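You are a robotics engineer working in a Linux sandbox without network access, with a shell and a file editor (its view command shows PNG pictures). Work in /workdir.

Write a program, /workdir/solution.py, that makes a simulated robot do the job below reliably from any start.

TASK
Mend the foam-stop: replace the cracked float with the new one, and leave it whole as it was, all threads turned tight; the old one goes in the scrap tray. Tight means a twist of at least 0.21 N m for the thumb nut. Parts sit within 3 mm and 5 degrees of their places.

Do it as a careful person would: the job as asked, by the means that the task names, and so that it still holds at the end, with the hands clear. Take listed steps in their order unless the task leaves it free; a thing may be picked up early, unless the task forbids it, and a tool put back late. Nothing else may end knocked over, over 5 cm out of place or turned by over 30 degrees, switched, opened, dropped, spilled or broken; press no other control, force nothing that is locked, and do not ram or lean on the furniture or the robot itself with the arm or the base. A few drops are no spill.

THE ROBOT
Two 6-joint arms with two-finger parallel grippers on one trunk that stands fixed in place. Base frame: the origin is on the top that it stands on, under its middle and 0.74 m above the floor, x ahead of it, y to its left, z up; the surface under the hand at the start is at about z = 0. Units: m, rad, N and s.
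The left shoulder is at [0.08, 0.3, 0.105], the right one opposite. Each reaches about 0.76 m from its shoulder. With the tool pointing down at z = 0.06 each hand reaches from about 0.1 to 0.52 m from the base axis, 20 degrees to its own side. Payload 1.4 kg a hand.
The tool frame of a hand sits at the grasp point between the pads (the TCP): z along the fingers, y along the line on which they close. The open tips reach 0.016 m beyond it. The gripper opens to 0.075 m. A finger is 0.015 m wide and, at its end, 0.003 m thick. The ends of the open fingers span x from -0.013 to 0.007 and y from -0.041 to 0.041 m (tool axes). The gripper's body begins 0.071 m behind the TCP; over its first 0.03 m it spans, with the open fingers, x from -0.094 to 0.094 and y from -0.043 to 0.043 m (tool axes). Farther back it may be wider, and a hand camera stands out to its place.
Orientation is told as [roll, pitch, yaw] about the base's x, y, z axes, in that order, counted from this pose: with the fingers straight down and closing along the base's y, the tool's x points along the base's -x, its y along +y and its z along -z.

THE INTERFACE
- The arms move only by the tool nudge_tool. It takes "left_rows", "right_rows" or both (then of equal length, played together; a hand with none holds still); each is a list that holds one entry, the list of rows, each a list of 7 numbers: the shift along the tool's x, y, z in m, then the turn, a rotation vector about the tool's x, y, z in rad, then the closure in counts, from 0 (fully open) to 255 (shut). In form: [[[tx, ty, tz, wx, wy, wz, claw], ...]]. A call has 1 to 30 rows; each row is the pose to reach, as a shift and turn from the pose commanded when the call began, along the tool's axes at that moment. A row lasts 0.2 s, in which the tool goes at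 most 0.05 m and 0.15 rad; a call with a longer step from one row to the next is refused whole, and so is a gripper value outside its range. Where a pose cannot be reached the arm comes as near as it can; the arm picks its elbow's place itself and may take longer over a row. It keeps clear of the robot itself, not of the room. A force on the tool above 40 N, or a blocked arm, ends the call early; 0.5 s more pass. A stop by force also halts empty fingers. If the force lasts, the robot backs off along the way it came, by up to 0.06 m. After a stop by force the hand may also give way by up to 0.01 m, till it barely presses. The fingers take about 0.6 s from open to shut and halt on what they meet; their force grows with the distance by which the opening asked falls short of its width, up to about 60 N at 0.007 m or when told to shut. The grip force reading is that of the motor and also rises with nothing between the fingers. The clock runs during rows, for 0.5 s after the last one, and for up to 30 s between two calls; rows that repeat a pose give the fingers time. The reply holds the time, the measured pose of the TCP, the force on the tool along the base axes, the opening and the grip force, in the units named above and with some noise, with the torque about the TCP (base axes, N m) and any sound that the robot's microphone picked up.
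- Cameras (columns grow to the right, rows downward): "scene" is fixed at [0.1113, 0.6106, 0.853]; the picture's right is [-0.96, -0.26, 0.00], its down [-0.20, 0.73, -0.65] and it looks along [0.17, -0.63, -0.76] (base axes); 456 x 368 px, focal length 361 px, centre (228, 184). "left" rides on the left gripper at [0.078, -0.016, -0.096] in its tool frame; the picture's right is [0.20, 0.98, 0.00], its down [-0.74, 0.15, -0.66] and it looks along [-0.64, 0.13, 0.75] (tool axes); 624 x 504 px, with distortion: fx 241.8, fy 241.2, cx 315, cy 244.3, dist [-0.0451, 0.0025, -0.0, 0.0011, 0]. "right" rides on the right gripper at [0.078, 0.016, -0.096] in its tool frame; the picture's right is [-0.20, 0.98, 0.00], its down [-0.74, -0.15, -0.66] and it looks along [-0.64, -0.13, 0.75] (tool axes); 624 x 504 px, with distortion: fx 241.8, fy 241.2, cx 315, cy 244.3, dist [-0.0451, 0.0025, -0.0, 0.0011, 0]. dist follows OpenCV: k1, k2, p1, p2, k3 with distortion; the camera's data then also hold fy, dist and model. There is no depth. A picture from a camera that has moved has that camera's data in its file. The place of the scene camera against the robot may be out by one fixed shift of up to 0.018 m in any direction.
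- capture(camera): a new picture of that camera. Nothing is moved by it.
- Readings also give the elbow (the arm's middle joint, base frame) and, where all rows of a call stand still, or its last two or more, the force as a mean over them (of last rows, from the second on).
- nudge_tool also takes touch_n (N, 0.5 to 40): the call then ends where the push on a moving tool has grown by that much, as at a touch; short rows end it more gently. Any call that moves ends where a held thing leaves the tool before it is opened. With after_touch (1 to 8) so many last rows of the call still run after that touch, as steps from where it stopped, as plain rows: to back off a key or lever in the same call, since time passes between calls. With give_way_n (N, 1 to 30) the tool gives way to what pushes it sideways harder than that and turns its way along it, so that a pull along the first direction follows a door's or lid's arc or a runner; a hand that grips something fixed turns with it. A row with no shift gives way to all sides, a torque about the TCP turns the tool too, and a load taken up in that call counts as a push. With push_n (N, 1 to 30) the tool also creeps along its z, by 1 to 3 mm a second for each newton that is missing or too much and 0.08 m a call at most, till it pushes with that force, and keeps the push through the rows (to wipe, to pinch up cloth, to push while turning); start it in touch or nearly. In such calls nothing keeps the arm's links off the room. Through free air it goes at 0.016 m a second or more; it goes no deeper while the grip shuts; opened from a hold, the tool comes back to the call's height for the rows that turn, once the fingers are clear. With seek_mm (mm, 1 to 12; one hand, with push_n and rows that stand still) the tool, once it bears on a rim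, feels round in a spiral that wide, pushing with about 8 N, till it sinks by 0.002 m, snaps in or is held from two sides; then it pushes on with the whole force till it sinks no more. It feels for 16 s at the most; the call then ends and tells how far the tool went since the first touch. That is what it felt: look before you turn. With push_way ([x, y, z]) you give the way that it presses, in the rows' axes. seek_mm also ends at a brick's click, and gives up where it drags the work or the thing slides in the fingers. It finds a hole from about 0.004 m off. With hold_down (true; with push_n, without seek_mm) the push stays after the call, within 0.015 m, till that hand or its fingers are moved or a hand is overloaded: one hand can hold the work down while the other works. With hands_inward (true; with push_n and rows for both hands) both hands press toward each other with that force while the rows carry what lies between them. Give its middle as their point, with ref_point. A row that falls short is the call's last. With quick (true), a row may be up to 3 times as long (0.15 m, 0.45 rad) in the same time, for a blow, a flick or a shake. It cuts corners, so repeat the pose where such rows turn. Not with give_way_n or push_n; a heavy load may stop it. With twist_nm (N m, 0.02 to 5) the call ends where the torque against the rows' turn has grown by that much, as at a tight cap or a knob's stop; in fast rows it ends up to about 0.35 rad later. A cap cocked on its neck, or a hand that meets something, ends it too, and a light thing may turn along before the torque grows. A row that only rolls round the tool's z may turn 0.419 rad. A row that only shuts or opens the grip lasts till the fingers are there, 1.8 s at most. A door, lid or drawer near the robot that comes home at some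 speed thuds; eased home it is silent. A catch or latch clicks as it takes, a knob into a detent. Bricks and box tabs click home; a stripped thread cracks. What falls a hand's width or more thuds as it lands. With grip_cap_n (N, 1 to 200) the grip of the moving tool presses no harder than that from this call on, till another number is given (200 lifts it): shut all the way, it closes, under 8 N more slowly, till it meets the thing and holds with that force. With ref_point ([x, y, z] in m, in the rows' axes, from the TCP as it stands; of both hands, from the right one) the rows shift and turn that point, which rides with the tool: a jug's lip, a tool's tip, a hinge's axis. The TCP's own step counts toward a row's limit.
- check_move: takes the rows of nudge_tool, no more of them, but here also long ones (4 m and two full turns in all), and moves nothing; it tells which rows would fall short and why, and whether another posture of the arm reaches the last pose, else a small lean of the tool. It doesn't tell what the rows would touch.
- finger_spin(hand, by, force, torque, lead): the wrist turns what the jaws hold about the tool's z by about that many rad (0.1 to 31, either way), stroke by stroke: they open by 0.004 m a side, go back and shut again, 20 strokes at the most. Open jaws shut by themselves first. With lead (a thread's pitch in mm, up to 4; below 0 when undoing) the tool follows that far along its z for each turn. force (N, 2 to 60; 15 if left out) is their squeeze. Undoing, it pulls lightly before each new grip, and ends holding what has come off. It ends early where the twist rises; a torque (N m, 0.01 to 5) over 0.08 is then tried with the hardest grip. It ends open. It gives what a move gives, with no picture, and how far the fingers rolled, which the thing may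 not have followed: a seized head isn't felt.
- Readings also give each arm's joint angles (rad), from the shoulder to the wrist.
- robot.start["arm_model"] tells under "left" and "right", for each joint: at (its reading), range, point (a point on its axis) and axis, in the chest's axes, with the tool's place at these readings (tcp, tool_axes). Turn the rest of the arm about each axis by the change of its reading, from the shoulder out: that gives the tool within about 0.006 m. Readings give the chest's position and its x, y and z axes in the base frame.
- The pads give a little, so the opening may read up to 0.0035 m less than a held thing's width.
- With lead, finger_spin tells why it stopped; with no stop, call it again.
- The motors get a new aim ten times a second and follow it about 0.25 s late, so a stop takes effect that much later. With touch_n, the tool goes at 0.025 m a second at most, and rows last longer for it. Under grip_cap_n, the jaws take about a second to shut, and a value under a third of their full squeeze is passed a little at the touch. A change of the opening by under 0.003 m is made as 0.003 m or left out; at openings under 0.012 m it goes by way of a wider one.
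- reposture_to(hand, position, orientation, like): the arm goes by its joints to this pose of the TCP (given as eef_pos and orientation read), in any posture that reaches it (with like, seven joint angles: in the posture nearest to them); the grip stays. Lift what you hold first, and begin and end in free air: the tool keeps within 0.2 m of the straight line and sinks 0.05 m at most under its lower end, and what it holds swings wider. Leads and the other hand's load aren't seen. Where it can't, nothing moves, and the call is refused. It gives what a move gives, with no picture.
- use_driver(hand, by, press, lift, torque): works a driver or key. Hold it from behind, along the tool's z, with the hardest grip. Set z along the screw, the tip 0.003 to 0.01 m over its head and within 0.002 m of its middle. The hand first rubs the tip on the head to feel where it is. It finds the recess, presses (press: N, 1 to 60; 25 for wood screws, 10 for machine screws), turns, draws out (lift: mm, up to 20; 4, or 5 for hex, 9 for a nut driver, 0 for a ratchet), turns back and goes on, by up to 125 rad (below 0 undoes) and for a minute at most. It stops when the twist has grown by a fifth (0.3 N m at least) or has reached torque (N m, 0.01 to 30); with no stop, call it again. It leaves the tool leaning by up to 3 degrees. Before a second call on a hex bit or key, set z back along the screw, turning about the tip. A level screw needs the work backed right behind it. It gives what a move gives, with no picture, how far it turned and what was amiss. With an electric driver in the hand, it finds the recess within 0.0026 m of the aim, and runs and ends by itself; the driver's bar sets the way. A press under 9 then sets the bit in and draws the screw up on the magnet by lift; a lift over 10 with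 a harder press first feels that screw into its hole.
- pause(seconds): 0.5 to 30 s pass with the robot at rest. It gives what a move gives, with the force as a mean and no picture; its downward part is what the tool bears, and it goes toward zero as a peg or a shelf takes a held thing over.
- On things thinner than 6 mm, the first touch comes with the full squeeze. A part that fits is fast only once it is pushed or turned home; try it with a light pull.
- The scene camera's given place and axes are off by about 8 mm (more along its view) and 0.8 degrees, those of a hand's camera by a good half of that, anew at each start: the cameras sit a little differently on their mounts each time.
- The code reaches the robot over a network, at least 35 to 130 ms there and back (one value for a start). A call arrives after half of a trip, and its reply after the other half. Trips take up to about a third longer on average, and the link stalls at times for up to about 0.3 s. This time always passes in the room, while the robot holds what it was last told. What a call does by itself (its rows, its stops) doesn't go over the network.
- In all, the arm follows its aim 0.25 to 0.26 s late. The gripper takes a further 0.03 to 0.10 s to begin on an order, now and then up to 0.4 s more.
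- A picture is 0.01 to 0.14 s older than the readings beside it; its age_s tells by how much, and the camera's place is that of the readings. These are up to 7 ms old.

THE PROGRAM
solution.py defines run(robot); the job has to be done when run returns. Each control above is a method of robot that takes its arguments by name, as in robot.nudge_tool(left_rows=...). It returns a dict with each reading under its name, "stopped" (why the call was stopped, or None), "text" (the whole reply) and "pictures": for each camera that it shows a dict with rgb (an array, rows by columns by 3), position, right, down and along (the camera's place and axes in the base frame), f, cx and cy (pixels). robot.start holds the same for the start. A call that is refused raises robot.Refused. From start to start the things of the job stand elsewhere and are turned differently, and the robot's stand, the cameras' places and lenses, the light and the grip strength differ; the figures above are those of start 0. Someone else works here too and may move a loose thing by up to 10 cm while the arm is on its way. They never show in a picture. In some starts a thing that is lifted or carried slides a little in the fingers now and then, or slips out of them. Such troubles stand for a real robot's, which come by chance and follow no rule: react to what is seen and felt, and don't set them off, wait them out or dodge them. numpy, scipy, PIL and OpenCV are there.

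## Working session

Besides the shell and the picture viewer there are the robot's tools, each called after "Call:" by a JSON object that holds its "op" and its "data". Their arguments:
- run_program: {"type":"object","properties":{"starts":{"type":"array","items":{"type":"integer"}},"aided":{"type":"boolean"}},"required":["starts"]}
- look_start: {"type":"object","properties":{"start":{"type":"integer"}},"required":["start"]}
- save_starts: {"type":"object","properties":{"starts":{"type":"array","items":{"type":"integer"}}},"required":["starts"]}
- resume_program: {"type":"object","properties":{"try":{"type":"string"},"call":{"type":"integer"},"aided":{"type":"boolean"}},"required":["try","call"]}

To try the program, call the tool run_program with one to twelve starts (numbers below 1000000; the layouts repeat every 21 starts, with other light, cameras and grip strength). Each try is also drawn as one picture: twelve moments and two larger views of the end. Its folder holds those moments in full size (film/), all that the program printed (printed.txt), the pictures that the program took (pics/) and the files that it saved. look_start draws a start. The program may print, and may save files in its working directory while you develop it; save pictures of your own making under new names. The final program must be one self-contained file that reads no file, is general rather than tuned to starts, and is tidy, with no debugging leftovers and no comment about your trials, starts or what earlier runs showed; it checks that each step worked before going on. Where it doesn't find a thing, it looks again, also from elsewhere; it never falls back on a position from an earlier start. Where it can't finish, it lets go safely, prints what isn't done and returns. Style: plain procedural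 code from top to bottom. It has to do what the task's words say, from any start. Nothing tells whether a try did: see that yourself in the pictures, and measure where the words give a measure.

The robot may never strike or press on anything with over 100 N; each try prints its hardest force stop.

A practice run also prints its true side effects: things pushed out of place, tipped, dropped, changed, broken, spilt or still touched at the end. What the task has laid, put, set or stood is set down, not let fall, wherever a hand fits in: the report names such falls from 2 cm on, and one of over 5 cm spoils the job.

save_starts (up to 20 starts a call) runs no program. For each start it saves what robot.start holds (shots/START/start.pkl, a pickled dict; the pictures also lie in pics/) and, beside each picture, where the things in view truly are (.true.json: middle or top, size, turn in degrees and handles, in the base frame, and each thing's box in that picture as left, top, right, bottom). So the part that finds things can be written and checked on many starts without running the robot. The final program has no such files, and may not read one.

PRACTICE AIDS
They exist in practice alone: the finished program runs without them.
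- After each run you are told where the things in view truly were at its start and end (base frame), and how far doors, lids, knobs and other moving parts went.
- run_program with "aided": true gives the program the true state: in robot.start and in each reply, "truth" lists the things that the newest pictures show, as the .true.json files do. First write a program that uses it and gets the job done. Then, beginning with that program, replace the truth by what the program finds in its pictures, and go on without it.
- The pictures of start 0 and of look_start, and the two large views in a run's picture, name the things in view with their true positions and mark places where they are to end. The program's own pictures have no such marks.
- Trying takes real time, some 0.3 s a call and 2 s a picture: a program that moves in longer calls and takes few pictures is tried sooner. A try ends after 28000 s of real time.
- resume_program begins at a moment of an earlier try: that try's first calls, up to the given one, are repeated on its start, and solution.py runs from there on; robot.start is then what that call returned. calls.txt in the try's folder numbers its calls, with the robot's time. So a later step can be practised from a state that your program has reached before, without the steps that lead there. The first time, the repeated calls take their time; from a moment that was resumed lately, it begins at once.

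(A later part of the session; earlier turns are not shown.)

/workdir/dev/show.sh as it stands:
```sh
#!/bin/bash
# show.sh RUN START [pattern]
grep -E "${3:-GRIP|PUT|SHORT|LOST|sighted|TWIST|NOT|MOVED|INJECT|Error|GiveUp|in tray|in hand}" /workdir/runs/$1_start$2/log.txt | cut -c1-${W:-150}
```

```bash
cd /workdir/dev; W=170 ./show.sh 047 55; echo; grep -n "t=4[0-9][0-9]\|check" ../runs/047_start55/log.txt | cut -c1-330 | sed -n '/t=4/,$p' | head -60; echo; W=150 ./show.sh 047 53
```

```text
  sighted new float [ 189.56 -184.35    0.  ] [0. 0.] 0.23
t=138 PUT thumb nut [ 187.99 -496.99    0.  ] z [ 0.  0. -1.]
t=144 LOST thumb nut right [ 291.41 -297.99  101.48] tilt 2.1 y_z -2.0 open 0.0 grip 16.1 F [1.2, 0.0, 0.8] M [-0.02, 0.01, -0.01] stopped in row 17 (right hand): the hel
  sighted thumb nut [ 289.07 -276.58    0.  ] [0. 0.] 0.32
  sighted thumb nut [ 289.57 -274.87    0.  ] [0. 0.] 0.33
t=165 PUT cover [ 257.09 -427.89    0.  ] z [ 0.22 -0.15 -0.96]
  sighted cover [ 253.98 -427.41    0.  ] [0. 0.] 0.17
t=193 PUT chamber [ 331.02 -496.81    0.  ] z [ 0.35 -0.25 -0.9 ]
  sighted chamber [ 331.5  -497.43    0.  ] [0. 0.] 0.21
  in tray 1213 1331.4025817138609
t=245 GRIP right new float cost 0.7 z [ 0.49  0.1  -0.87] at [ 187.12 -184.85   35.33] after None
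  sighted new float [ 188.   -185.23    0.  ] [0. 0.] 0.17
t=259 SHORT of [ 294.23 -152.96  226.34] right [ 248.64 -163.69  226.82] tilt 29.9 y_z -0.1 open 0.0283 grip 0.2 F [-1.4, 0.2, -0.4] M [-0.04, 0.0, -0.06] stopped in row 
t=261 LOST new float right [ 294.25 -153.41  227.81] tilt 30.2 y_z -0.5 open 0.0 grip 41.9 F [0.1, 0.3, 0.0] M [-0.01, -0.03, -0.01] None
  sighted new float [ -48.35 -191.19    0.  ] [32.96 90.  ] 0.37
  sighted new float [ -48.59 -188.5     0.  ] [33.76 90.  ] 0.51
t=338 GRIP left new float cost 7.6 z [-0.53 -0.36 -0.77] at [ -50.08 -189.5    20.33] after 1.5707963267948966
  sighted new float [ -44.28 -189.74    0.  ] [32.72 90.  ] 0.15
t=356 PUT new float [275.13  31.37   0.  ] z [-0.23 -0.61 -0.76]
t=361 SHORT of [273.94  28.44  61.13] left [ -45.26 -191.84  116.59] tilt 39.4 y_z -0.9 open 0.0314 grip 21.8 F [0.7, 0.2, 0.5] M [-0.03, 0.02, -0.01] None
t=362 SHORT of [273.94  28.44  61.13] left [ -45.36 -191.94  116.69] tilt 39.4 y_z -0.8 open 0.0314 grip 21.6 F [-0.3, -0.7, 0.1] M [-0.01, 0.01, 0.01] None
t=363 SHORT of [273.94  28.44  61.13] left [ -45.37 -192.28  119.59] tilt 39.5 y_z -0.7 open 0.0314 grip 22.0 F [0.7, 0.2, -0.5] M [-0.01, 0.01, -0.01] None
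t=363 PUT new float [333.75  38.16   0.  ] z [-0.45 -0.47 -0.76]
t=364 SHORT of [331.53  35.9   61.13] left [ -45.36 -192.28  119.69] tilt 39.5 y_z -0.7 open 0.0314 grip 21.7 F [0.1, 0.7, -0.8] M [-0.06, 0.01, -0.01] None
t=366 SHORT of [331.53  35.9   61.13] left [ -45.36 -192.28  119.79] tilt 39.5 y_z -0.7 open 0.0314 grip 21.8 F [0.1, 0.3, -1.1] M [0.0, 0.02, 0.02] None
t=367 SHORT of [331.53  35.9   61.13] left [ -45.37 -192.38  119.89] tilt 39.5 y_z -0.7 open 0.0314 grip 21.5 F [-0.4, -0.6, -1.1] M [-0.03, 0.02, -0.02] None
t=367 PUT new float [310.92 -21.22   0.  ] z [ 0.64  0.09 -0.76]
t=369 SHORT of [314.07 -20.82  61.13] left [ -45.37 -192.38  119.99] tilt 39.5 y_z -0.7 open 0.0314 grip 21.5 F [-0.4, -0.1, -0.1] M [-0.04, 0.03, 0.0] None
t=370 SHORT of [314.07 -20.82  61.13] left [ -45.47 -192.38  119.98] tilt 39.5 y_z -0.7 open 0.0314 grip 21.6 F [-0.1, 0.0, -0.3] M [-0.03, 0.0, 0.01] None
t=371 SHORT of [314.07 -20.82  61.13] left [ -45.47 -192.38  120.08] tilt 39.5 y_z -0.7 open 0.0314 grip 21.9 F [-1.1, 0.2, -0.7] M [-0.04, 0.01, 0.0] None
t=371 PUT new float [257.49  87.69   0.  ] z [ 0.63  0.15 -0.76]
t=374 SHORT of [260.59  88.35  61.13] left [ -45.47 -192.28  120.08] tilt 39.5 y_z -0.7 open 0.0314 grip 21.5 F [-0.5, -0.2, 0.2] M [0.0, -0.01, -0.01] None
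t=375 SHORT of [260.59  88.35  61.13] left [ -45.48 -192.28  120.18] tilt 39.5 y_z -0.7 open 0.0314 grip 21.2 F [0.6, 0.8, -0.3] M [-0.03, 0.0, -0.02] None
t=376 SHORT of [260.59  88.35  61.13] left [ -45.48 -192.28  120.18] tilt 39.5 y_z -0.7 open 0.0314 grip 21.7 F [0.4, 0.7, 0.0] M [0.0, 0.0, 0.0] None
t=376 PUT new float [242.45 -18.95   0.  ] z [ 0.56  0.32 -0.76]
t=377 SHORT of [245.23 -17.41  61.13] left [ -45.48 -192.28  120.28] tilt 39.5 y_z -0.7 open 0.0314 grip 21.9 F [-0.9, 0.0, -0.9] M [-0.02, 0.03, -0.03] None
t=378 SHORT of [245.23 -17.41  61.13] left [ -45.48 -192.28  120.28] tilt 39.5 y_z -0.7 open 0.0314 grip 21.8 F [0.3, -0.8, -0.8] M [0.0, 0.03, 0.0] None
t=379 SHORT of [245.23 -17.41  61.13] left [ -45.49 -192.28  120.38] tilt 39.5 y_z -0.7 open 0.0314 grip 21.7 F [0.4, -0.9, 0.4] M [0.0, 0.01, -0.01] None
t=379 PUT new float [368.41 -22.21   0.  ] z [ 0.45 -0.47 -0.76]
t=381 SHORT of [370.57 -24.53  61.13] left [ -45.49 -192.38  120.38] tilt 39.5 y_z -0.7 open 0.0314 grip 21.7 F [-0.1, -0.4, -0.2] M [-0.01, 0.04, -0.01] None
t=382 SHORT of [370.57 -24.53  61.13] left [ -45.49 -192.38  120.48] tilt 39.5 y_z -0.7 open 0.0314 grip 21.5 F [0.2, -0.3, -1.3] M [0.0, 0.0, 0.01] None
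t=383 SHORT of [370.57 -24.53  61.13] left [ -45.47 -192.39  120.48] tilt 39.6 y_z -0.7 open 0.0314 grip 22.0 F [0.5, 0.1, 0.3] M [0.02, 0.03, -0.01] None
t=383 PUT new float [212.53  42.68   0.  ] z [ 0.56  0.33 -0.76]
t=384 SHORT of [215.28  44.26  61.13] left [ -45.47 -192.39  120.58] tilt 39.6 y_z -0.7 open 0.0314 grip 22.2 F [-0.7, 0.6, 0.5] M [-0.01, 0.0, 0.0] None
t=386 SHORT of [215.28  44.26  61.13] left [ -45.47 -192.39  120.58] tilt 39.6 y_z -0.6 open 0.0314 grip 22.1 F [0.3, 1.4, 0.5] M [0.0, 0.0, -0.03] None
t=386 SHORT of [215.28  44.26  61.13] left [ -45.34 -192.4   120.78] tilt 39.6 y_z -0.6 open 0.0314 grip 21.4 F [0.3, -0.1, -0.6] M [-0.01, 0.02, -0.04] None
t=386 PUT new float [188.12 -12.13   0.  ] z [-0.6  -0.25 -0.76]
t=389 SHORT of [185.17 -13.3   61.13] left [ -45.34 -192.4   120.88] tilt 39.6 y_z -0.6 open 0.0314 grip 21.7 F [0.1, -1.1, -0.1] M [0.0, 0.01, -0.04] None
t=390 SHORT of [185.17 -13.3   61.13] left [ -45.34 -192.4   120.88] tilt 39.6 y_z -0.6 open 0.0314 grip 21.8 F [-0.3, -0.1, -0.4] M [0.0, 0.04, 0.0] None
t=391 SHORT of [185.17 -13.3   61.13] left [ -45.34 -192.5   120.88] tilt 39.6 y_z -0.6 open 0.0314 grip 21.5 F [-0.1, 0.5, -0.2] M [0.03, 0.02, -0.01] None
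t=391 PUT new float [175.77 -72.69   0.  ] z [ 0.62  0.19 -0.76]
t=394 SHORT of [178.81 -71.8   61.13] left [ -45.35 -192.5   120.98] tilt 39.6 y_z -0.6 open 0.0314 grip 21.6 F [1.0, 0.2, 0.0] M [0.01, -0.02, 0.0] None
t=396 SHORT of [178.81 -71.8   61.13] left [ -45.35 -192.5   121.08] tilt 39.6 y_z -0.6 open 0.0314 grip 21.3 F [0.0, 0.0, 0.0] M [-0.01, 0.01, -0.01] None
t=397 SHORT of [178.81 -71.8   61.13] left [ -45.05 -191.07  126.61] tilt 39.4 y_z -0.7 open 0.0314 grip 21.9 F [-0.4, -0.4, 0.3] M [-0.02, 0.01, 0.03] None
    raise GiveUp("there is no free place for the %s" % part.name)
<run_path>.GiveUp: there is no free place for the new float
t=397 PUT new float [303.93  35.84   0.  ] z [-0.48 -0.44 -0.76]
t=416 SHORT of [301.57  33.72  61.13] left [ -44.98 -191.48  127.31] tilt 39.5 y_z -0.7 open 0.0314 grip 21.5 F [-0.7, 0.3, -0.2] M [0.0, 0.02, 0.0] None
t=417 SHORT of [301.57  33.72  61.13] left [ -44.97 -191.48  127.32] tilt 39.5 y_z -0.7 open 0.0314 grip 22.4 F [0.4, 0.4, 0.0] M [0.0, 0.03, -0.06] None
t=418 SHORT of [301.57  33.72  61.13] left [ -44.96 -191.48  127.42] tilt 39.5 y_z -0.7 open 0.0314 grip 21.7 F [-0.4, 0.0, -0.7] M [-0.02, 0.01, 0.02] None
t=418 PUT new float [310.92 -21.22   0.  ] z [ 0.64  0.09 -0.76]
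t=423 SHORT of [314.07 -20.82  61.13] left [ -44.97 -191.48  127.62] tilt 39.5 y_z -0.7 open 0.0314 grip 21.7 F [0.5, 0.4, 0.0] M [-0.01, 0.02, -0.01] None
t=424 SHORT of [314.07 -20.82  61.13] left [ -44.97 -191.58  127.61] tilt 39.5 y_z -0.7 open 0.0314 grip 21.9 F [-0.1, 0.0, 0.1] M [-0.02, 0.04, -0.01] None
t=425 SHORT of [314.07 -20.82  61.13] left [ -44.97 -191.58  127.61] tilt 39.5 y_z -0.7 open 0.0314 grip 21.5 F [-0.2, -0.3, 0.8] M [-0.02, 0.01, 0.02] None
t=425 PUT new float [247.5   24.86   0.  ] z [-0.54 -0.37 -0.76]
t=426 SHORT of [244.85  23.11  61.13] left [ -44.97 -191.58  127.71] tilt 39.5 y_z -0.7 open 0.0314 grip 22.1 F [-0.2, 0.0, -0.5] M [-0.01, 0.0, 0.0] None
t=427 SHORT of [244.85  23.11  61.13] left [ -44.97 -191.58  127.71] tilt 39.5 y_z -0.5 open 0.0314 grip 21.3 F [0.3, -0.5, 0.9] M [-0.01, -0.01, 0.0] None
t=428 SHORT of [244.85  23.11  61.13] left [ -44.97 -191.58  127.81] tilt 39.5 y_z -0.5 open 0.0314 grip 21.5 F [-0.7, -0.2, -0.2] M [-0.03, 0.01, 0.01] None
t=428 PUT new float [367.59   7.69   0.  ] z [ 0.62  0.19 -0.76]
t=431 SHORT of [370.65   8.55  61.13] left [ -44.87 -191.38  127.72] tilt 39.5 y_z -0.5 open 0.0314 grip 21.9 F [0.8, 0.7, -0.6] M [-0.02, 0.01, -0.06] None
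t=432 SHORT of [370.65   8.55  61.13] left [ -44.87 -191.38  127.72] tilt 39.5 y_z -0.5 open 0.0314 grip 21.6 F [0.6, -0.2, -0.1] M [-0.02, -0.02, 0.02] None
t=433 SHORT of [370.65   8.55  61.13] left [ -44.87 -191.38  127.72] tilt 39.5 y_z -0.5 open 0.0314 grip 21.6 F [-0.5, -0.2, -0.7] M [-0.02, -0.01, 0.0] None
t=433 PUT new float [257.49  87.69   0.  ] z [ 0.63  0.15 -0.76]
t=435 SHORT of [260.59  88.35  61.13] left [ -44.88 -191.38  127.82] tilt 39.5 y_z -0.5 open 0.0314 grip 22.0 F [-0.2, -0.1, 0.0] M [0.01, 0.0, -0.03] None
t=436 SHORT of [260.59  88.35  61.13] left [ -44.88 -191.38  127.82] tilt 39.5 y_z -0.5 open 0.0314 grip 22.2 F [0.4, -0.6, -0.7] M [-0.01, 0.01, -0.01] None
t=437 SHORT of [260.59  88.35  61.13] left [ -44.88 -191.38  127.82] tilt 39.5 y_z -0.5 open 0.0314 grip 21.9 F [-0.8, 1.3, -0.2] M [0.0, 0.02, -0.02] None
t=437 PUT new float [217.5 -27.1   0. ] z [ 0.58  0.28 -0.76]
t=440 SHORT of [220.38 -25.77  61.13] left [ -44.88 -191.38  127.92] tilt 39.5 y_z -0.5 open 0.0314 grip 21.5 F [0.0, 0.3, 0.2] M [-0.03, 0.01, 0.01] None
t=441 SHORT of [220.38 -25.77  61.13] left [ -44.88 -191.38  128.02] tilt 39.5 y_z -0.5 open 0.0314 grip 21.8 F [-0.7, 0.5, 0.3] M [-0.02, -0.01, 0.0] None
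t=442 SHORT of [220.38 -25.77  61.13] left [ -44.88 -191.38  128.02] tilt 39.5 y_z -0.5 open 0.0314 grip 21.8 F [-0.4, 0.2, 0.0] M [-0.02, -0.01, -0.01] None
t=442 PUT new float [201.56  68.86   0.  ] z [-0.55 -0.34 -0.76]
t=443 SHORT of [198.83  67.25  61.13] left [ -44.88 -191.48  128.02] tilt 39.5 y_z -0.5 open 0.0314 grip 21.4 F [-0.1, 0.2, 0.0] M [0.02, -0.01, 0.0] None
t=444 SHORT of [198.83  67.25  61.13] left [ -44.89 -191.48  128.12] tilt 39.5 y_z -0.5 open 0.0314 grip 21.5 F [1.1, 0.4, -1.1] M [0.0, 0.02, -0.02] None
t=445 SHORT of [198.83  67.25  61.13] left [ -44.89 -191.48  128.12] tilt 39.5 y_z -0.5 open 0.0314 grip 22.1 F [0.4, -1.8, 0.7] M [-0.04, 0.0, -0.03] None
t=445 PUT new float [180.05  12.85   0.  ] z [-0.6  -0.25 -0.76]
t=448 SHORT of [177.11  11.67  61.13] left [ -44.89 -191.48  128.12] tilt 39.5 y_z -0.5 open 0.0314 grip 21.5 F [-0.1, 0.0, 0.1] M [0.0, 0.01, 0.01] None
t=448 SHORT of [177.11  11.67  61.13] left [ -44.89 -191.48  128.22] tilt 39.5 y_z -0.6 open 0.0314 grip 21.3 F [0.5, 0.0, 0.4] M [0.02, 0.02, -0.05] None
t=449 SHORT of [177.11  11.67  61.13] left [ -44.89 -191.48  128.22] tilt 39.5 y_z -0.5 open 0.0314 grip 21.5 F [0.1, -0.1, 0.2] M [-0.02, 0.01, -0.01] None
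t=449 PUT new float [171.85 -48.67   0.  ] z [-0.62 -0.2  -0.76]
t=452 SHORT of [168.82 -49.6   61.13] left [ -45.1  -191.48  128.41] tilt 39.5 y_z -0.5 open 0.0314 grip 21.2 F [-0.3, 0.0, -0.9] M [-0.02, 0.03, -0.02] None
t=453 SHORT of [168.82 -49.6   61.13] left [ -45.1  -191.48  128.41] tilt 39.5 y_z -0.5 open 0.0314 grip 22.2 F [0.4, -0.6, -0.5] M [-0.01, 0.01, 0.0] None
t=454 SHORT of [168.82 -49.6   61.13] left [ -45.08 -191.49  128.41] tilt 39.5 y_z -0.5 open 0.0314 grip 21.8 F [-0.5, -0.9, 0.0] M [-0.05, 0.01, -0.03] None

362:t=416 SHORT of [301.57  33.72  61.13] left [ -44.98 -191.48  127.31] tilt 39.5 y_z -0.7 open 0.0314 grip 21.5 F [-0.7, 0.3, -0.2] M [0.0, 0.02, 0.0] None
364:t=417 SHORT of [301.57  33.72  61.13] left [ -44.97 -191.48  127.32] tilt 39.5 y_z -0.7 open 0.0314 grip 22.4 F [0.4, 0.4, 0.0] M [0.0, 0.03, -0.06] None
366:t=418 SHORT of [301.57  33.72  61.13] left [ -44.96 -191.48  127.42] tilt 39.5 y_z -0.7 open 0.0314 grip 21.7 F [-0.4, 0.0, -0.7] M [-0.02, 0.01, 0.02] None
368:     check [289.7   17.67  21.13] [-0.5  -0.42 -0.76] 7 every row is in reach
369:     check [318.83  20.47  21.13] [-0.47 -0.45 -0.76] 7 every row is in reach
370:     check [283.63  46.06  21.13] [-0.48 -0.43 -0.76] 7 every row is in reach
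371:     check [306.13   5.06  21.13] [-0.49 -0.42 -0.76] 7 left hand would fall short: row 1 (row 1: the arm would meet the other arm; short by 0.066 m and 0.035 rad; another posture of the arm reaches the last pose)
372:     check [311.71   7.6   21.13] [ 0.64  0.12 -0.76] 10 every row is in reach
373:     check [272.63  29.43  21.13] [-0.51 -0.41 -0.76] 7 every row is in reach
374:     check [313.45  49.78  21.13] [-0.45 -0.47 -0.76] 7 every row is in reach
375:     check [277.85   1.63  21.13] [-0.52 -0.39 -0.76] 7 every row is in reach
376:     check [331.53  35.9   21.13] [-0.45 -0.47 -0.76] 7 every row is in reach
377:     check [294.65  62.7   21.13] [-0.46 -0.46 -0.76] 7 every row is in reach
378:     check [293.45 -10.36  21.13] [-0.51 -0.4  -0.76] 7 left hand would fall short: row 1 (row 1: the arm would meet the other arm; short by 0.063 m and 0.0 rad; another posture of the arm reaches the last pose)
379:     check [299.15  -8.11  21.13] [ 0.64  0.09 -0.76] 10 every row is in reach
380:     check [261.63  12.79  21.13] [-0.53 -0.38 -0.76] 7 every row is in reach
381:     check [335.36   6.35  21.13] [-0.47 -0.45 -0.76] 7 left hand would fall short: row 1 (row 1: the arm would meet the other arm; short by 0.097 m and 0.035 rad; another posture of the arm reaches the last pose)
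382:     check [340.78   9.21  21.13] [ 0.63  0.15 -0.76] 10 every row is in reach
383:     check [321.87  -8.4   21.13] [-0.49 -0.43 -0.76] 7 left hand would fall short: row 1 (row 1: the arm would meet the other arm; short by 0.093 m and 0.035 rad; another posture of the arm reaches the last pose)
384:     check [327.43  -5.81  21.13] [ 0.64  0.12 -0.76] 10 every row is in reach
385:     check [265.07  57.46  21.13] [-0.49 -0.43 -0.76] 7 every row is in reach
386:     check [254.95  40.29  21.13] [-0.51 -0.4  -0.76] 7 every row is in reach
387:     check [348.85  21.1   21.13] [-0.45 -0.47 -0.76] 7 left hand would fall short: row 1 (row 1: the arm would meet the other arm; short by 0.102 m and 0.052 rad; another posture of the arm reaches the last pose)
388:     check [354.13  24.22  21.13] [ 0.62  0.19 -0.76] 10 every row is in reach
389:     check [275.2   74.64  21.13] [-0.46 -0.45 -0.76] 7 every row is in reach
390:     check [308.4  -23.14  21.13] [-0.51 -0.4  -0.76] 7 left hand would fall short: row 1 (row 1: the arm would meet the other arm; short by 0.063 m and 0.0 rad; another posture of the arm reaches the last pose)
391:     check [314.07 -20.82  21.13] [ 0.64  0.09 -0.76] 10 every row is in reach
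392:t=418 PUT new float [310.92 -21.22   0.  ] z [ 0.64  0.09 -0.76]
393:t=423 SHORT of [314.07 -20.82  61.13] left [ -44.97 -191.48  127.62] tilt 39.5 y_z -0.7 open 0.0314 grip 21.7 F [0.5, 0.4, 0.0] M [-0.01, 0.02, -0.01] None
395:t=424 SHORT of [314.07 -20.82  61.13] left [ -44.97 -191.58  127.61] tilt 39.5 y_z -0.7 open 0.0314 grip 21.9 F [-0.1, 0.0, 0.1] M [-0.02, 0.04, -0.01] None
397:t=425 SHORT of [314.07 -20.82  61.13] left [ -44.97 -191.58  127.61] tilt 39.5 y_z -0.7 open 0.0314 grip 21.5 F [-0.2, -0.3, 0.8] M [-0.02, 0.01, 0.02] None
399:     check [244.85  23.11  21.13] [-0.54 -0.37 -0.76] 7 every row is in reach
400:t=425 PUT new float [247.5   24.86   0.  ] z [-0.54 -0.37 -0.76]
401:t=426 SHORT of [244.85  23.11  61.13] left [ -44.97 -191.58  127.71] tilt 39.5 y_z -0.7 open 0.0314 grip 22.1 F [-0.2, 0.0, -0.5] M [-0.01, 0.0, 0.0] None
403:t=427 SHORT of [244.85  23.11  61.13] left [ -44.97 -191.58  127.71] tilt 39.5 y_z -0.5 open 0.0314 grip 21.3 F [0.3, -0.5, 0.9] M [-0.01, -0.01, 0.0] None
405:t=428 SHORT of [244.85  23.11  61.13] left [ -44.97 -191.58  127.81] tilt 39.5 y_z -0.5 open 0.0314 grip 21.5 F [-0.7, -0.2, -0.2] M [-0.03, 0.01, 0.01] None
407:     check [266.   -14.42  21.13] [-0.54 -0.36 -0.76] 7 every row is in reach
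408:     check [256.04  -0.5   21.13] [ 0.55  0.35 -0.76] 11 left hand would fall short: row 9, 10, 11 (row 9: joint 4 at its end (1 is at the shoulder); short by 0.02 m and 3.124 rad; another posture of the arm reaches the last pose)
409:     check [250.65  -3.84  21.13] [-0.55 -0.35 -0.76] 7 every row is in reach
410:     check [336.89 -22.64  21.13] [-0.49 -0.43 -0.76] 7 left hand would fall short: row 1, 2 (row 1: the arm would meet the other arm; short by 0.093 m and 0.035 rad; another posture of the arm reaches the last pose)
411:     check [342.43 -20.03  21.13] [ 0.64  0.13 -0.76] 10 every row is in reach
412:     check [236.73  50.23  21.13] [-0.52 -0.38 -0.76] 7 every row is in reach
413:     check [356.54  -5.74  21.13] [ 0.63  0.16 -0.76] 10 every row is in reach
414:     check [245.92  67.89  21.13] [-0.5  -0.41 -0.76] 7 every row is in reach
415:     check [240.24   9.15  21.13] [ 0.55  0.34 -0.76] 11 every row is in reach
416:     check [232.94  35.9   21.13] [ 0.55  0.35 -0.76] 11 left hand would fall short: row 9, 10, 11 (row 9: joint 4 at its end (1 is at the shoulder); short by 0.019 m and 3.107 rad; another posture of the arm reaches the last pose)
417:     check [227.55  32.56  21.13] [-0.55 -0.35 -0.76] 7 every row is in reach
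418:     check [365.37   5.42  21.13] [-0.45 -0.47 -0.76] 7 left hand would fall short: row 1, 2 (row 1: the arm would meet the other arm; short by 0.102 m and 0.052 rad; another posture of the arm reaches the last pose)
419:     check [370.65   8.55  21.13] [ 0.62  0.19 -0.76] 10 every row is in reach
420:t=428 PUT new float [367.59   7.69   0.  ] z [ 0.62  0.19 -0.76]
421:t=431 SHORT of [370.65   8.55  61.13] left [ -44.87 -191.38  127.72] tilt 39.5 y_z -0.5 open 0.0314 grip 21.9 F [0.8, 0.7, -0.6] M [-0.02, 0.01, -0.06] None
423:t=432 SHORT of [370.65   8.55  61.13] left [ -44.87 -191.38  127.72] tilt 39.5 y_z -0.5 open 0.0314 grip 21.6 F [0.6, -0.2, -0.1] M [-0.02, -0.02, 0.02] None
425:t=433 SHORT of [370.65   8.55  61.13] left [ -44.87 -191.38  127.72] tilt 39.5 y_z -0.5 open 0.0314 grip 21.6 F [-0.5, -0.2, -0.7] M [-0.02, -0.01, 0.0] None
427:     check [260.59  88.35  21.13] [ 0.63  0.15 -0.76] 10 every row is in reach
428:t=433 PUT new float [257.49  87.69   0.  ] z [ 0.63  0.15 -0.76]
429:t=435 SHORT of [260.59  88.35  61.13] left [ -44.88 -191.38  127.82] tilt 39.5 y_z -0.5 open 0.0314 grip 22.0 F [-0.2, -0.1, 0.0] M [0.01, 0.0, -0.03] None
431:t=436 SHORT of [260.59  88.35  61.13] left [ -44.88 -191.38  127.82] tilt 39.5 y_z -0.5 open 0.0314 grip 22.2 F [0.4, -0.6, -0.7] M [-0.01, 0.01, -0.01] None
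433:t=437 SHORT of [260.59  88.35  61.13] left [ -44.88 -191.38  127.82] tilt 39.5 y_z -0.5 open 0.0314 grip 21.9 F [-0.8, 1.3, -0.2] M [0.0, 0.02, -0.02] None
435:     check [245.23 -17.41  21.13] [ 0.56  0.32 -0.76] 11 every row is in reach
436:     check [223.95  17.93  21.13] [ 0.56  0.32 -0.76] 11 every row is in reach

  sighted new float [ 257.03 -266.25    0.  ] [0. 0.] 0.32
  sighted new float [ 256.57 -265.69    0.  ] [0. 0.] 0.31
t=159 PUT thumb nut [ 187.89 -497.29    0.  ] z [ 0.    0.01 -1.  ]
  sighted thumb nut [ 183.56 -495.8     0.  ] [0. 0.] 0.17
t=189 PUT cover [ 263.42 -417.7     0.  ] z [ 0.23 -0.13 -0.97]
  sighted cover [ 261.82 -417.04    0.  ] [0. 0.] 0.17
t=216 PUT chamber [ 331.51 -343.22    0.  ] z [ 0.42 -0.06 -0.91]
  sighted chamber [ 332.81 -343.29    0.  ] [0. 0.] 0.20
  in tray 1130 1354.2552176618483
t=265 GRIP right new float cost 0.4 z [ 0.5  -0.04 -0.87] at [ 254.08 -265.47   35.33] after None
  sighted new float [ 254.06 -264.59    0.  ] [0. 0.] 0.17
     in hand [ 0.3   0.66  0.62 -0.15 -0.02 -0.  ] 0.77 63
t=294 GRIP right chamber cost 0.1 z [ 0.42 -0.07 -0.91] at [ 330.73 -342.96   79.53] after None
  sighted chamber [ 332.36 -343.73    0.  ] [0. 0.] 0.21
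     in hand [ 1.56 -0.33 -1.56 -0.35 -0.35 -0.  ] 0.83 49
t=321 GRIP right cover cost 0.1 z [ 0.22 -0.13 -0.97] at [ 260.7  -416.39   21.33] after None
  sighted cover [ 261.77 -417.65    0.  ] [0. 0.] 0.17
     in hand [ 0.48  0.21  0.61 -0.15 -0.01  0.  ] 0.5 51
NOT SEATED
t=358 PUT cover [ 263.42 -417.7     0.  ] z [ 0.23 -0.13 -0.97]
  sighted cover [ 263.77 -417.71    0.  ] [0. 0.] 0.17
t=369 GRIP right cover cost 0.1 z [ 0.22 -0.13 -0.97] at [ 262.64 -417.07   21.33] after None
  sighted cover [ 263.68 -417.75    0.  ] [0. 0.] 0.17
     in hand [ 0.64  0.32  0.53 -0.2  -0.01  0.  ] 0.5 51
NOT SEATED
t=404 PUT cover [ 263.42 -417.7     0.  ] z [ 0.23 -0.13 -0.97]
  sighted cover [ 262.77 -417.07    0.  ] [0. 0.] 0.17
t=415 GRIP right cover cost 0.1 z [ 0.22 -0.13 -0.97] at [ 261.65 -416.43   21.33] after None
  sighted cover [ 262.72 -417.05    0.  ] [0. 0.] 0.17
     in hand [ 0.33  0.49  0.19 -0.26  0.12 -0.  ] 0.5 52
t=436 GRIP right thumb nut cost 0.2 z [ 0.08 -0.13 -0.99] at [ 183.14 -495.14   20.44] after None
  sighted thumb nut [ 184.73 -496.13    0.  ] [0. 0.] 0.18
     in hand [-0.72  0.29  2.32 -0.14  0.08 -0.  ] 0.53 23
TWIST 0.38130260142927513 turns 5.558635351105918
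```

View /workdir/runs/047_start55/film.png

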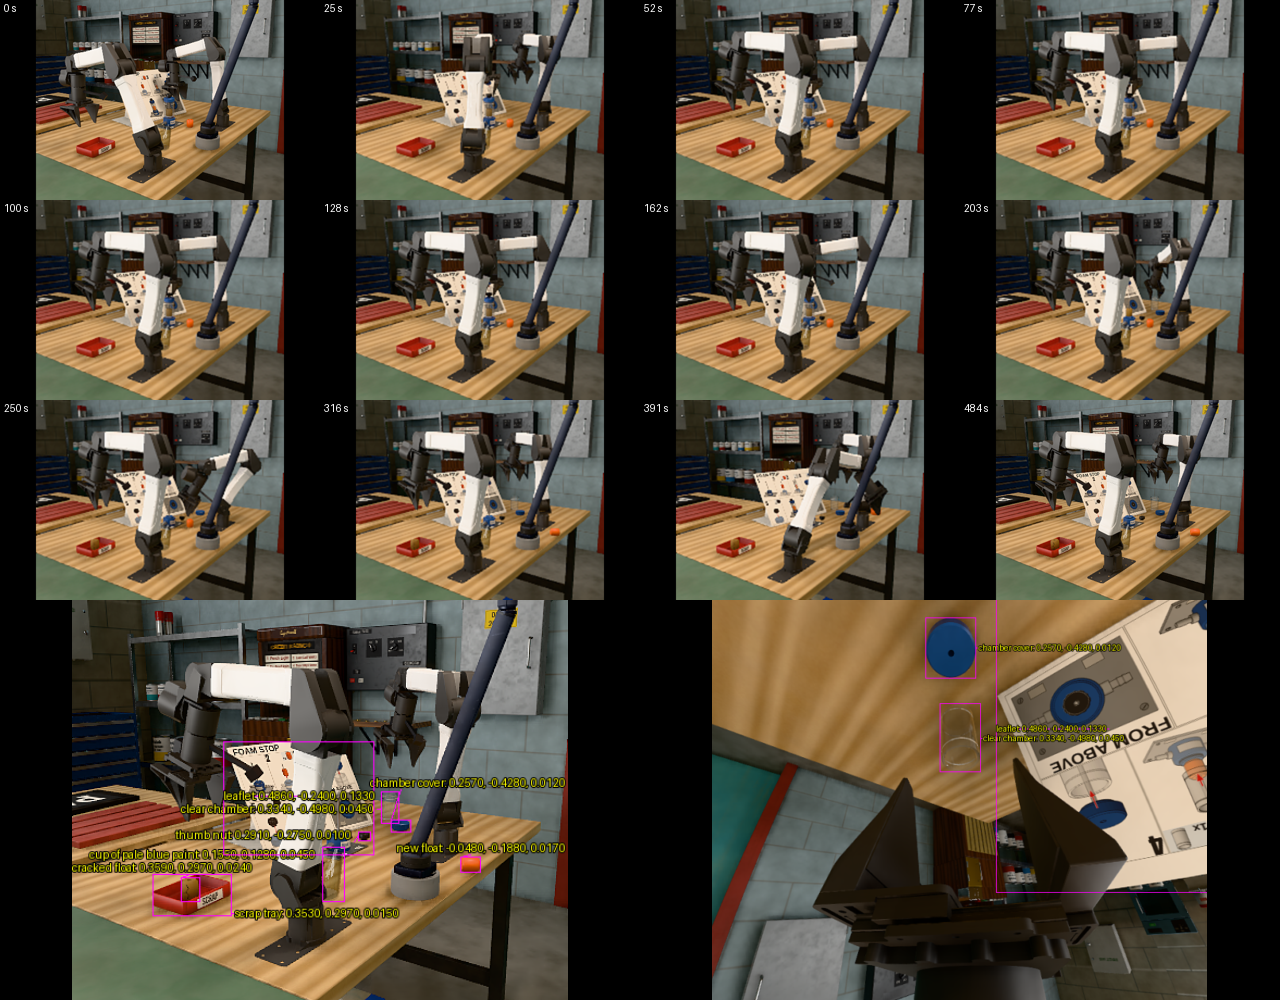

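```bash
cd /workdir/dev; grep -n -A3 "t=361 SHORT\|t=259 SHORT" ../runs/047_start55/log.txt | cut -c1-420; sed -n '/t=261 LOST/,/t=356 PUT/p' ../runs/047_start55/log.txt | cut -c1-230 | head -70; echo; grep -n -B6 -A1 "NOT SEATED" ../runs/047_start53/log.txt | cut -c1-160; grep -n "uneven" ../runs/04[67]_*/log.txt | grep -v False | cut -c1-100
```

```text
119:t=259 SHORT of [ 294.23 -152.96  226.34] right [ 248.64 -163.69  226.82] tilt 29.9 y_z -0.1 open 0.0283 grip 0.2 F [-1.4, 0.2, -0.4] M [-0.04, 0.0, -0.06] stopped in row 15 (right hand): the held thing left the tool; the commanded pose is now the measured one
120-     TEXT ['heard: thud', 'stopped in row 15 (right hand): the held thing left the tool; the commanded pose is now the measured one']
121-t=261 LOST new float right [ 294.25 -153.41  227.81] tilt 30.2 y_z -0.5 open 0.0 grip 41.9 F [0.1, 0.3, 0.0] M [-0.01, -0.03, -0.01] None
122-     TEXT []
--
198:t=361 SHORT of [273.94  28.44  61.13] left [ -45.26 -191.84  116.59] tilt 39.4 y_z -0.9 open 0.0314 grip 21.8 F [0.7, 0.2, 0.5] M [-0.03, 0.02, -0.01] None
199-     TEXT ['left hand out of reach, approached as far as the arm can: row 5 (row 5: the arm would meet the other arm; short by 0.004 m and 0.0 rad)']
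200-t=362 SHORT of [273.94  28.44  61.13] left [ -45.36 -191.94  116.69] tilt 39.4 y_z -0.8 open 0.0314 grip 21.6 F [-0.3, -0.7, 0.1] M [-0.01, 0.01, 0.01] None
201-     TEXT ['left hand out of reach, approached as far as the arm can: row 1 (row 1: the arm would meet the other arm; short by 0.018 m and 0.0 rad)']
t=261 LOST new float right [ 294.25 -153.41  227.81] tilt 30.2 y_z -0.5 open 0.0 grip 41.9 F [0.1, 0.3, 0.0] M [-0.01, -0.03, -0.01] None
     TEXT []
KEPT recover_new_float t 260.8
  fit 38 unit [(0.91, 246)]
  fit 39 seated new float [(0.08, 6)]
     seated new float [-0.19  0.04 -7.01]
     TRUE new float [-0.047, -0.189, 0.017] yaw 123.0 tilt 90
  fit 40 unit [(0.89, 221)]
  fit 41 seated new float [(0.03, 2)]
     seated new float [0.06 0.03 3.83]
     TRUE new float [-0.047, -0.189, 0.017] yaw 123.0 tilt 90
  fit 42 new float [(0.0, 0)]
  fit 43 new float [(0.0, 0)]
  fit 44 new float [(0.0, 0)]
  fit 45 new float [(0.0, 0)]
  fit 46 new float [(0.0, 0)]
  fit 47 new float [(0.42, 17)]
  fit 48 new float [(0.7, 63)]
  sighted new float [ -48.35 -191.19    0.  ] [32.96 90.  ] 0.37
     TRUE new float [-0.047, -0.189, 0.017] yaw 123.0 tilt 90
  fit 49 new float [(0.91, 39)]
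  fit 50 new float [(0.0, 0)]
  fit 51 new float [(0.0, 0)]
  fit 52 new float [(0.0, 0)]
  fit 53 new float [(0.0, 0)]
  fit 54 new float [(0.85, 52)]
  sighted new float [ -48.59 -188.5     0.  ] [33.76 90.  ] 0.51
     TRUE new float [-0.047, -0.189, 0.017] yaw 123.0 tilt 90
KEPT refit_new_float t 331.7
     check [ -40.16 -182.87   22.63] [-0.53 -0.36 -0.77] 16 right hand would fall short: row 15, 16 (row 15: the arm would meet the robot's body; short by 0.007 m and 0.0 rad; no clear posture reaches the last pose from here)
     check [ -40.53 -183.11   22.97] [-0.49 -0.33 -0.81] 16 right hand would fall short: row 16 (row 16: the arm would meet the robot's body; short by 0.041 m and 0.0 rad; no clear posture reaches the last pose from here)
     check [ -37.51 -181.09   25.13] [-0.58 -0.39 -0.72] 16 right hand would fall short: row 15, 16 (row 15: the arm would meet the robot's body; short by 0.009 m and 0.0 rad; no clear posture reaches the last pose from here)
     check [ -39.15 -182.19   26.68] [-0.44 -0.29 -0.85] 16 right hand would fall short: row 16 (row 16: the arm would meet the robot's body; short by 0.032 m and 0.0 rad; no clear posture reaches the last pose from here)
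     check [ -52.03 -190.8    21.42] [-0.14 -0.1  -0.98] 15 right hand would fall short: row 10, 11, 12, 13, 14, 15 (row 10: joint 4 at its end (1 is at the shoulder); short by 0.027 m and 3.491 rad; another posture of the arm rea
     check [ -43.71 -185.24   21.42] [-0.14 -0.1  -0.98] 15 right hand would fall short: row 10, 11, 12, 13, 14, 15 (row 10: joint 4 at its end (1 is at the shoulder); short by 0.026 m and 3.456 rad; another posture of the arm rea
     check [ -44.44 -185.73   21.5 ] [ 0.  0. -1.] 15 right hand would fall short: row 15 (row 15: the arm would meet the robot's body; short by 0.009 m and 0.0 rad; no clear posture reaches the last pose from here; it does with t
     check [ -52.75 -191.28   21.5 ] [ 0.  0. -1.] 16 right hand would fall short: row 16 (row 16: the arm would meet the robot's body; short by 0.005 m and 0.0 rad; no clear posture reaches the last pose from here; it does with t
     check [ -43.36 -185.01   21.33] [-0.22 -0.14 -0.97] 16 right hand would fall short: row 16 (row 16: the arm would meet the robot's body; short by 0.022 m and 0.0 rad; no clear posture reaches the last pose from here; it does 
     check [ -51.67 -190.56   21.33] [-0.22 -0.14 -0.97] 16 right hand would fall short: row 16 (row 16: the arm would meet the robot's body; short by 0.018 m and 0.0 rad; no clear posture reaches the last pose from here; it does 
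     check [ -42.36 -184.34   20.83] [-0.42 -0.28 -0.87] 16 right hand would fall short: row 16 (row 16: the arm would meet the robot's body; short by 0.035 m and 0.0 rad; no clear posture reaches the last pose from here)
     check [ -50.67 -189.89   20.83] [-0.42 -0.28 -0.87] 16 right hand would fall short: row 16 (row 16: the arm would meet the robot's body; short by 0.037 m and 0.0 rad; no clear posture reaches the last pose from here; it does 
     check [ -52.03 -190.8    21.42] [-0.14 -0.1  -0.98] 10 left hand would fall short: row 7, 8, 9, 10 (row 7: the arm would meet the other arm; short by 0.032 m and 0.087 rad; no clear posture reaches the last pose from here; it
     check [ -43.71 -185.24   21.42] [-0.14 -0.1  -0.98] 10 left hand would fall short: row 7, 8, 9, 10 (row 7: the arm would meet the other arm; short by 0.026 m and 0.087 rad; no clear posture reaches the last pose from here; it
     check [ -50.99 -190.11   21.03] [-0.35 -0.23 -0.91] 10 left hand would fall short: row 8, 9, 10 (row 8: the arm would meet the other arm; short by 0.115 m and 0.314 rad; another posture of the arm reaches the last pose)
     check [ -42.68 -184.55   21.03] [-0.35 -0.23 -0.91] 10 left hand would fall short: row 8, 9 (row 8: the arm would meet the other arm; short by 0.093 m and 0.262 rad; another posture of the arm reaches the last pose)
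     check [ -50.08 -189.5    20.33] [-0.53 -0.36 -0.77] 10 every row is in reach
t=338 GRIP left new float cost 7.6 z [-0.53 -0.36 -0.77] at [ -50.08 -189.5    20.33] after 1.5707963267948966
  fit 55 new float [(0.83, 103)]
  sighted new float [ -44.28 -189.74    0.  ] [32.72 90.  ] 0.15
     TRUE new float [-0.047, -0.189, 0.017] yaw 123.0 tilt 90
t=353 feel 20.3 left [ -46.85 -190.96   24.96] tilt 40.4 y_z 0.4 open 0.0582 grip 0.0 F [-0.4, 0.0, -0.2] M [0.05, 0.01, 0.02] None
t=354 feel 20.3 left [ -45.96 -191.22   20.95] tilt 40.3 y_z 0.2 open 0.0581 grip 0.1 F [-1.0, 2.1, 0.8] M [-0.03, -0.03, 0.02] None
t=356 shut on new float left [ -46.08 -192.82   21.13] tilt 40.5 y_z 0.2 open 0.0314 grip 21.5 F [0.1, 1.1, 1.6] M [0.02, 0.01, -0.03] None
     check [301.57  33.72  21.13] [-0.48 -0.44 -0.76] 7 left hand would fall short: row 1, 2 (row 1: the arm would meet the robot's body; short by 0.063 m and 0.035 rad; another posture of the arm reaches the last pose)
     check [307.04  36.5   21.13] [ 0.63  0.14 -0.76] 10 left hand would fall short: row 2, 3, 4, 5, 6, 7, 8, 9, 10 (row 2: the arm would meet the robot's body; short by 0.062 m and 0.349 rad; another posture of the arm reaches th
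     check [302.94  32.83  21.13] [-0.19 -0.62 -0.76] 6 left hand would fall short: row 1, 2, 3 (row 1: the arm would meet the robot's body; short by 0.048 m and 0.07 rad; another posture of the arm reaches the last pose)
     check [306.05  33.48  21.13] [ 0.44 -0.48 -0.76] 7 left hand would fall short: row 1, 2, 3, 4, 5 (row 1: the arm would meet the robot's body; short by 0.034 m and 0.122 rad; another posture of the arm reaches the last pose)
     check [289.7   17.67  21.13] [-0.5  -0.42 -0.76] 7 left hand would fall short: row 1, 2, 3 (row 1: the arm would meet the robot's body; short by 0.033 m and 0.017 rad; another posture of the arm reaches the last pose)
     check [295.31  20.15  21.13] [ 0.64  0.11 -0.76] 10 left hand would fall short: row 2, 3, 4, 5, 6, 7, 8, 9, 10 (row 2: the arm would meet the robot's body; short by 0.037 m and 0.209 rad; another posture of the arm reaches th
     check [291.03  16.7   21.13] [-0.22 -0.61 -0.76] 6 left hand would fall short: row 1, 2, 3 (row 1: the arm would meet the robot's body; short by 0.012 m and 0.017 rad; another posture of the arm reaches the last pose)
     check [294.16  17.19  21.13] [ 0.42 -0.5  -0.76] 7 left hand would fall short: row 1, 2, 3, 4, 5 (row 1: the arm would meet the robot's body; short by 0.027 m and 0.105 rad; another posture of the arm reaches the last pose)
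     check [318.83  20.47  21.13] [-0.47 -0.45 -0.76] 7 left hand would fall short: row 1, 2, 3 (row 1: the arm would meet the robot's body; short by 0.067 m and 0.035 rad; another posture of the arm reaches the last pose)
     check [324.27  23.3   21.13] [ 0.63  0.15 -0.76] 10 left hand would fall short: row 1, 2, 3, 4, 5, 6, 7, 8, 9, 10 (row 1: the arm would meet the robot's body; short by 0.008 m and 0.035 rad; another posture of the arm reaches
     check [320.21  19.59  21.13] [-0.19 -0.62 -0.76] 6 left hand would fall short: row 1, 2, 3 (row 1: the arm would meet the robot's body; short by 0.056 m and 0.087 rad; another posture of the arm reaches the last pose)
     check [323.31  20.27  21.13] [ 0.45 -0.47 -0.76] 7 left hand would fall short: row 1, 2, 3, 4, 5, 6, 7 (row 1: the arm would meet the robot's body; short by 0.046 m and 0.157 rad; another posture of the arm reaches the last p
     check [283.63  46.06  21.13] [-0.48 -0.43 -0.76] 7 left hand would fall short: row 1 (row 1: the arm would meet the robot's body; short by 0.038 m and 0.017 rad; another posture of the arm reaches the last pose)
     check [289.14  48.76  21.13] [ 0.63  0.14 -0.76] 10 left hand would fall short: row 2, 3, 4, 5, 6, 7 (row 2: the arm would meet the robot's body; short by 0.056 m and 0.314 rad; another posture of the arm reaches the last pos
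     check [285.    45.15  21.13] [-0.2  -0.62 -0.76] 6 left hand would fall short: row 1 (row 1: the arm would meet the robot's body; short by 0.007 m and 0.017 rad; another posture of the arm reaches the last pose)
     check [288.11  45.76  21.13] [ 0.43 -0.48 -0.76] 7 left hand would fall short: row 1, 2, 3 (row 1: the arm would meet the robot's body; short by 0.024 m and 0.087 rad; another posture of the arm reaches the last pose)
     check [306.13   5.06  21.13] [-0.49 -0.42 -0.76] 7 left hand would fall short: row 1, 2, 3 (row 1: the arm would meet the robot's body; short by 0.061 m and 0.017 rad; another posture of the arm reaches the last pose)

180-     seated cover [-0.01  0.01  0.28]
181-     TRUE chamber cover [0.295, -0.152, 0.137] yaw -90.0 tilt 0
182-  fit 55 unit [(0.72, 204)]
183-  fit 56 seated cover [(0.33, 28)]
184-     seated cover [0.01 0.06 1.34]
185-     TRUE chamber cover [0.295, -0.152, 0.137] yaw -90.0 tilt 0
186:NOT SEATED
187-  fit 57 unit [(0.76, 224)]
--
216-     seated cover [ 0.05 -0.23  0.29]
217-     TRUE chamber cover [0.296, -0.152, 0.137] yaw -90.0 tilt 0
218-  fit 64 unit [(0.72, 204)]
219-  fit 65 seated cover [(0.31, 26)]
220-     seated cover [0.07 0.02 1.31]
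221-     TRUE chamber cover [0.296, -0.152, 0.137] yaw -90.0 tilt 0
222:NOT SEATED
223-  fit 66 unit [(0.78, 233)]
../runs/046_start1003/log.txt:175:     uneven 0.0
../runs/046_start36/log.txt:177:     uneven 0.0
../runs/046_start37/log.txt:204:     uneven 0.0
../runs/046_start40/log.txt:170:     uneven 0.0
../runs/046_start41/log.txt:301:     uneven 0.0
../runs/046_start42/log.txt:170:     uneven 0.0
../runs/046_start43/log.txt:220:     uneven 0.0
../runs/046_start44/log.txt:169:     uneven 0.0
../runs/046_start45/log.txt:176:     uneven 0.0
../runs/046_start46/log.txt:174:     uneven 0.0
../runs/046_start47/log.txt:175:     uneven 0.0
../runs/046_start48/log.txt:171:     uneven 0.0
../runs/047_start49/log.txt:203:     uneven 0.0
../runs/047_start50/log.txt:208:     uneven 0.0
../runs/047_start51/log.txt:174:     uneven 0.0
../runs/047_start52/log.txt:169:     uneven 0.0
../runs/047_start54/log.txt:172:     uneven 0.0
../runs/047_start56/log.txt:172:     uneven 0.0
../runs/047_start57/log.txt:171:     uneven 0.0
../runs/047_start58/log.txt:175:     uneven 0.0
../runs/047_start59/log.txt:172:     uneven 0.0
../runs/047_start60/log.txt:169:     uneven 0.0
```

```bash
cd /workdir/dev; cat r1.py; cat mont.py; sed -n 172,186p ../runs/047_start53/log.txt | cut -c1-150; python3 - <<'E'
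import cv2,numpy as np,glob
d='/workdir/runs/047_start53/'
fs=[glob.glob(d+'d%03d_*'%n)[0] for n in (52,54,56,55)]
print(fs)
ims=[cv2.imread(f)[150:750,330:930] for f in fs]
cv2.imwrite('/tmp/a.png',np.vstack([np.hstack(ims[:2]),np.hstack(ims[2:])]))
E
grep -h -B1 "  seated cover" ../runs/04[0-9]_*/log.txt ../runs/03[0-9]_*/log.txt | grep fit | sed 's/.*\[(//' | sort | uniq -c | head -20
```

```text
# ---- cut


def run(robot):
    job = revive(robot, "/workdir/runs/021_start0/scrap_old_float.pkl")
    nut, cover, chamber, old, new = job.parts
    take_off(job, "left", old)
    for dx, dy, tip in [(0, 0, 0), (0.03, 0.02, 0.6), (-0.035, -0.02, -0.3), (0.0, 0.025, 0.8), (0.04, -0.02, 0)]:
        if not job.held["left"]:
            log("NOT HELD")
            break
        P = over_tray(job, held_tip(job, "left"))
        G = frame(0.135 * UP + job.tray[:3, :3] @ [dx, dy, 0]) @ holding(job, "left", P)
        go(job, "left", G @ frame(R=rot([0, tip, 0])))
        release(job, "left")
        job.fell, old.pose = P[:3, 3] * [1, 1, 0], resting(old, P[:3, 3] * [1, 1, 0])
        log("DROPPED", dx, dy, tip)
        recover(job, old)
        if not job.held["left"] and old.pose is not None and not in_tray(job, old):
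            fetch(job, "left", old)
    scrap(job, old)
    withdraw(job)
import sys,glob
from PIL import Image,ImageDraw
# usage: mont.py out cols scale files...
out,cols,sc=sys.argv[1],int(sys.argv[2]),float(sys.argv[3]); fs=sys.argv[4:]
ims=[Image.open(f).convert('RGB') for f in fs]
w=int(max(i.size[0] for i in ims)*sc); h=int(max(i.size[1] for i in ims)*sc)
W=Image.new('RGB',(w*cols,h*((len(ims)+cols-1)//cols)))
for k,(f,im) in enumerate(zip(fs,ims)):
    im=im.resize((int(im.size[0]*sc),int(im.size[1]*sc)),Image.LANCZOS); ImageDraw.Draw(im).text((3,3),f.split('/')[-1],fill=(0,255,0)); W.paste(im,((k%cols)*w,(k//cols)*h))
W.save(out)
     TRUE chamber cover [0.295, -0.152, 0.201] yaw -90.0 tilt 1
     off [ 0.26  0.19 -2.08] None
     off [-0.27 -0.18 -0.06] None
     off [ 0.07  0.27 -0.28] None
     off [-0.32  0.    0.39] None
t=344 feel 143.0 right [ 292.95 -152.75  145.85] tilt 15.1 y_z 0.3 open 0.0552 grip 20.6 F [-0.5, -0.3, 1.8] M [0.0, 0.06, 0.05] None
  fit 53 unit [(0.74, 234)]
  fit 54 seated cover [(0.43, 45)]
     seated cover [-0.01  0.01  0.28]
     TRUE chamber cover [0.295, -0.152, 0.137] yaw -90.0 tilt 0
  fit 55 unit [(0.72, 204)]
  fit 56 seated cover [(0.33, 28)]
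     seated cover [0.01 0.06 1.34]
     TRUE chamber cover [0.295, -0.152, 0.137] yaw -90.0 tilt 0
NOT SEATED
['/workdir/runs/047_start53/d052_held_cover.jpg', '/workdir/runs/047_start53/d054_seated_cover.jpg', '/workdir/runs/047_start53/d056_seated_cover.jpg', '/workdir/runs/047_start53/d055_unit.jpg']
      2 0.02, 2)]
      1 0.03, 3)]
      1 0.04, 3)]
      1 0.04, 4)]
      1 0.06, 5)]
      1 0.31, 26)]
      1 0.33, 26)]
      1 0.33, 28)]
      1 0.38, 30)]
      1 0.4, 42)]
      1 0.41, 32)]
      1 0.42, 41)]
      1 0.43, 43)]
      1 0.43, 45)]
      1 0.44, 43)]
      1 0.49, 48)]
      1 0.49, 50)]
      1 0.5, 50)]
      1 0.54, 56)]
      1 0.57, 63)]
```

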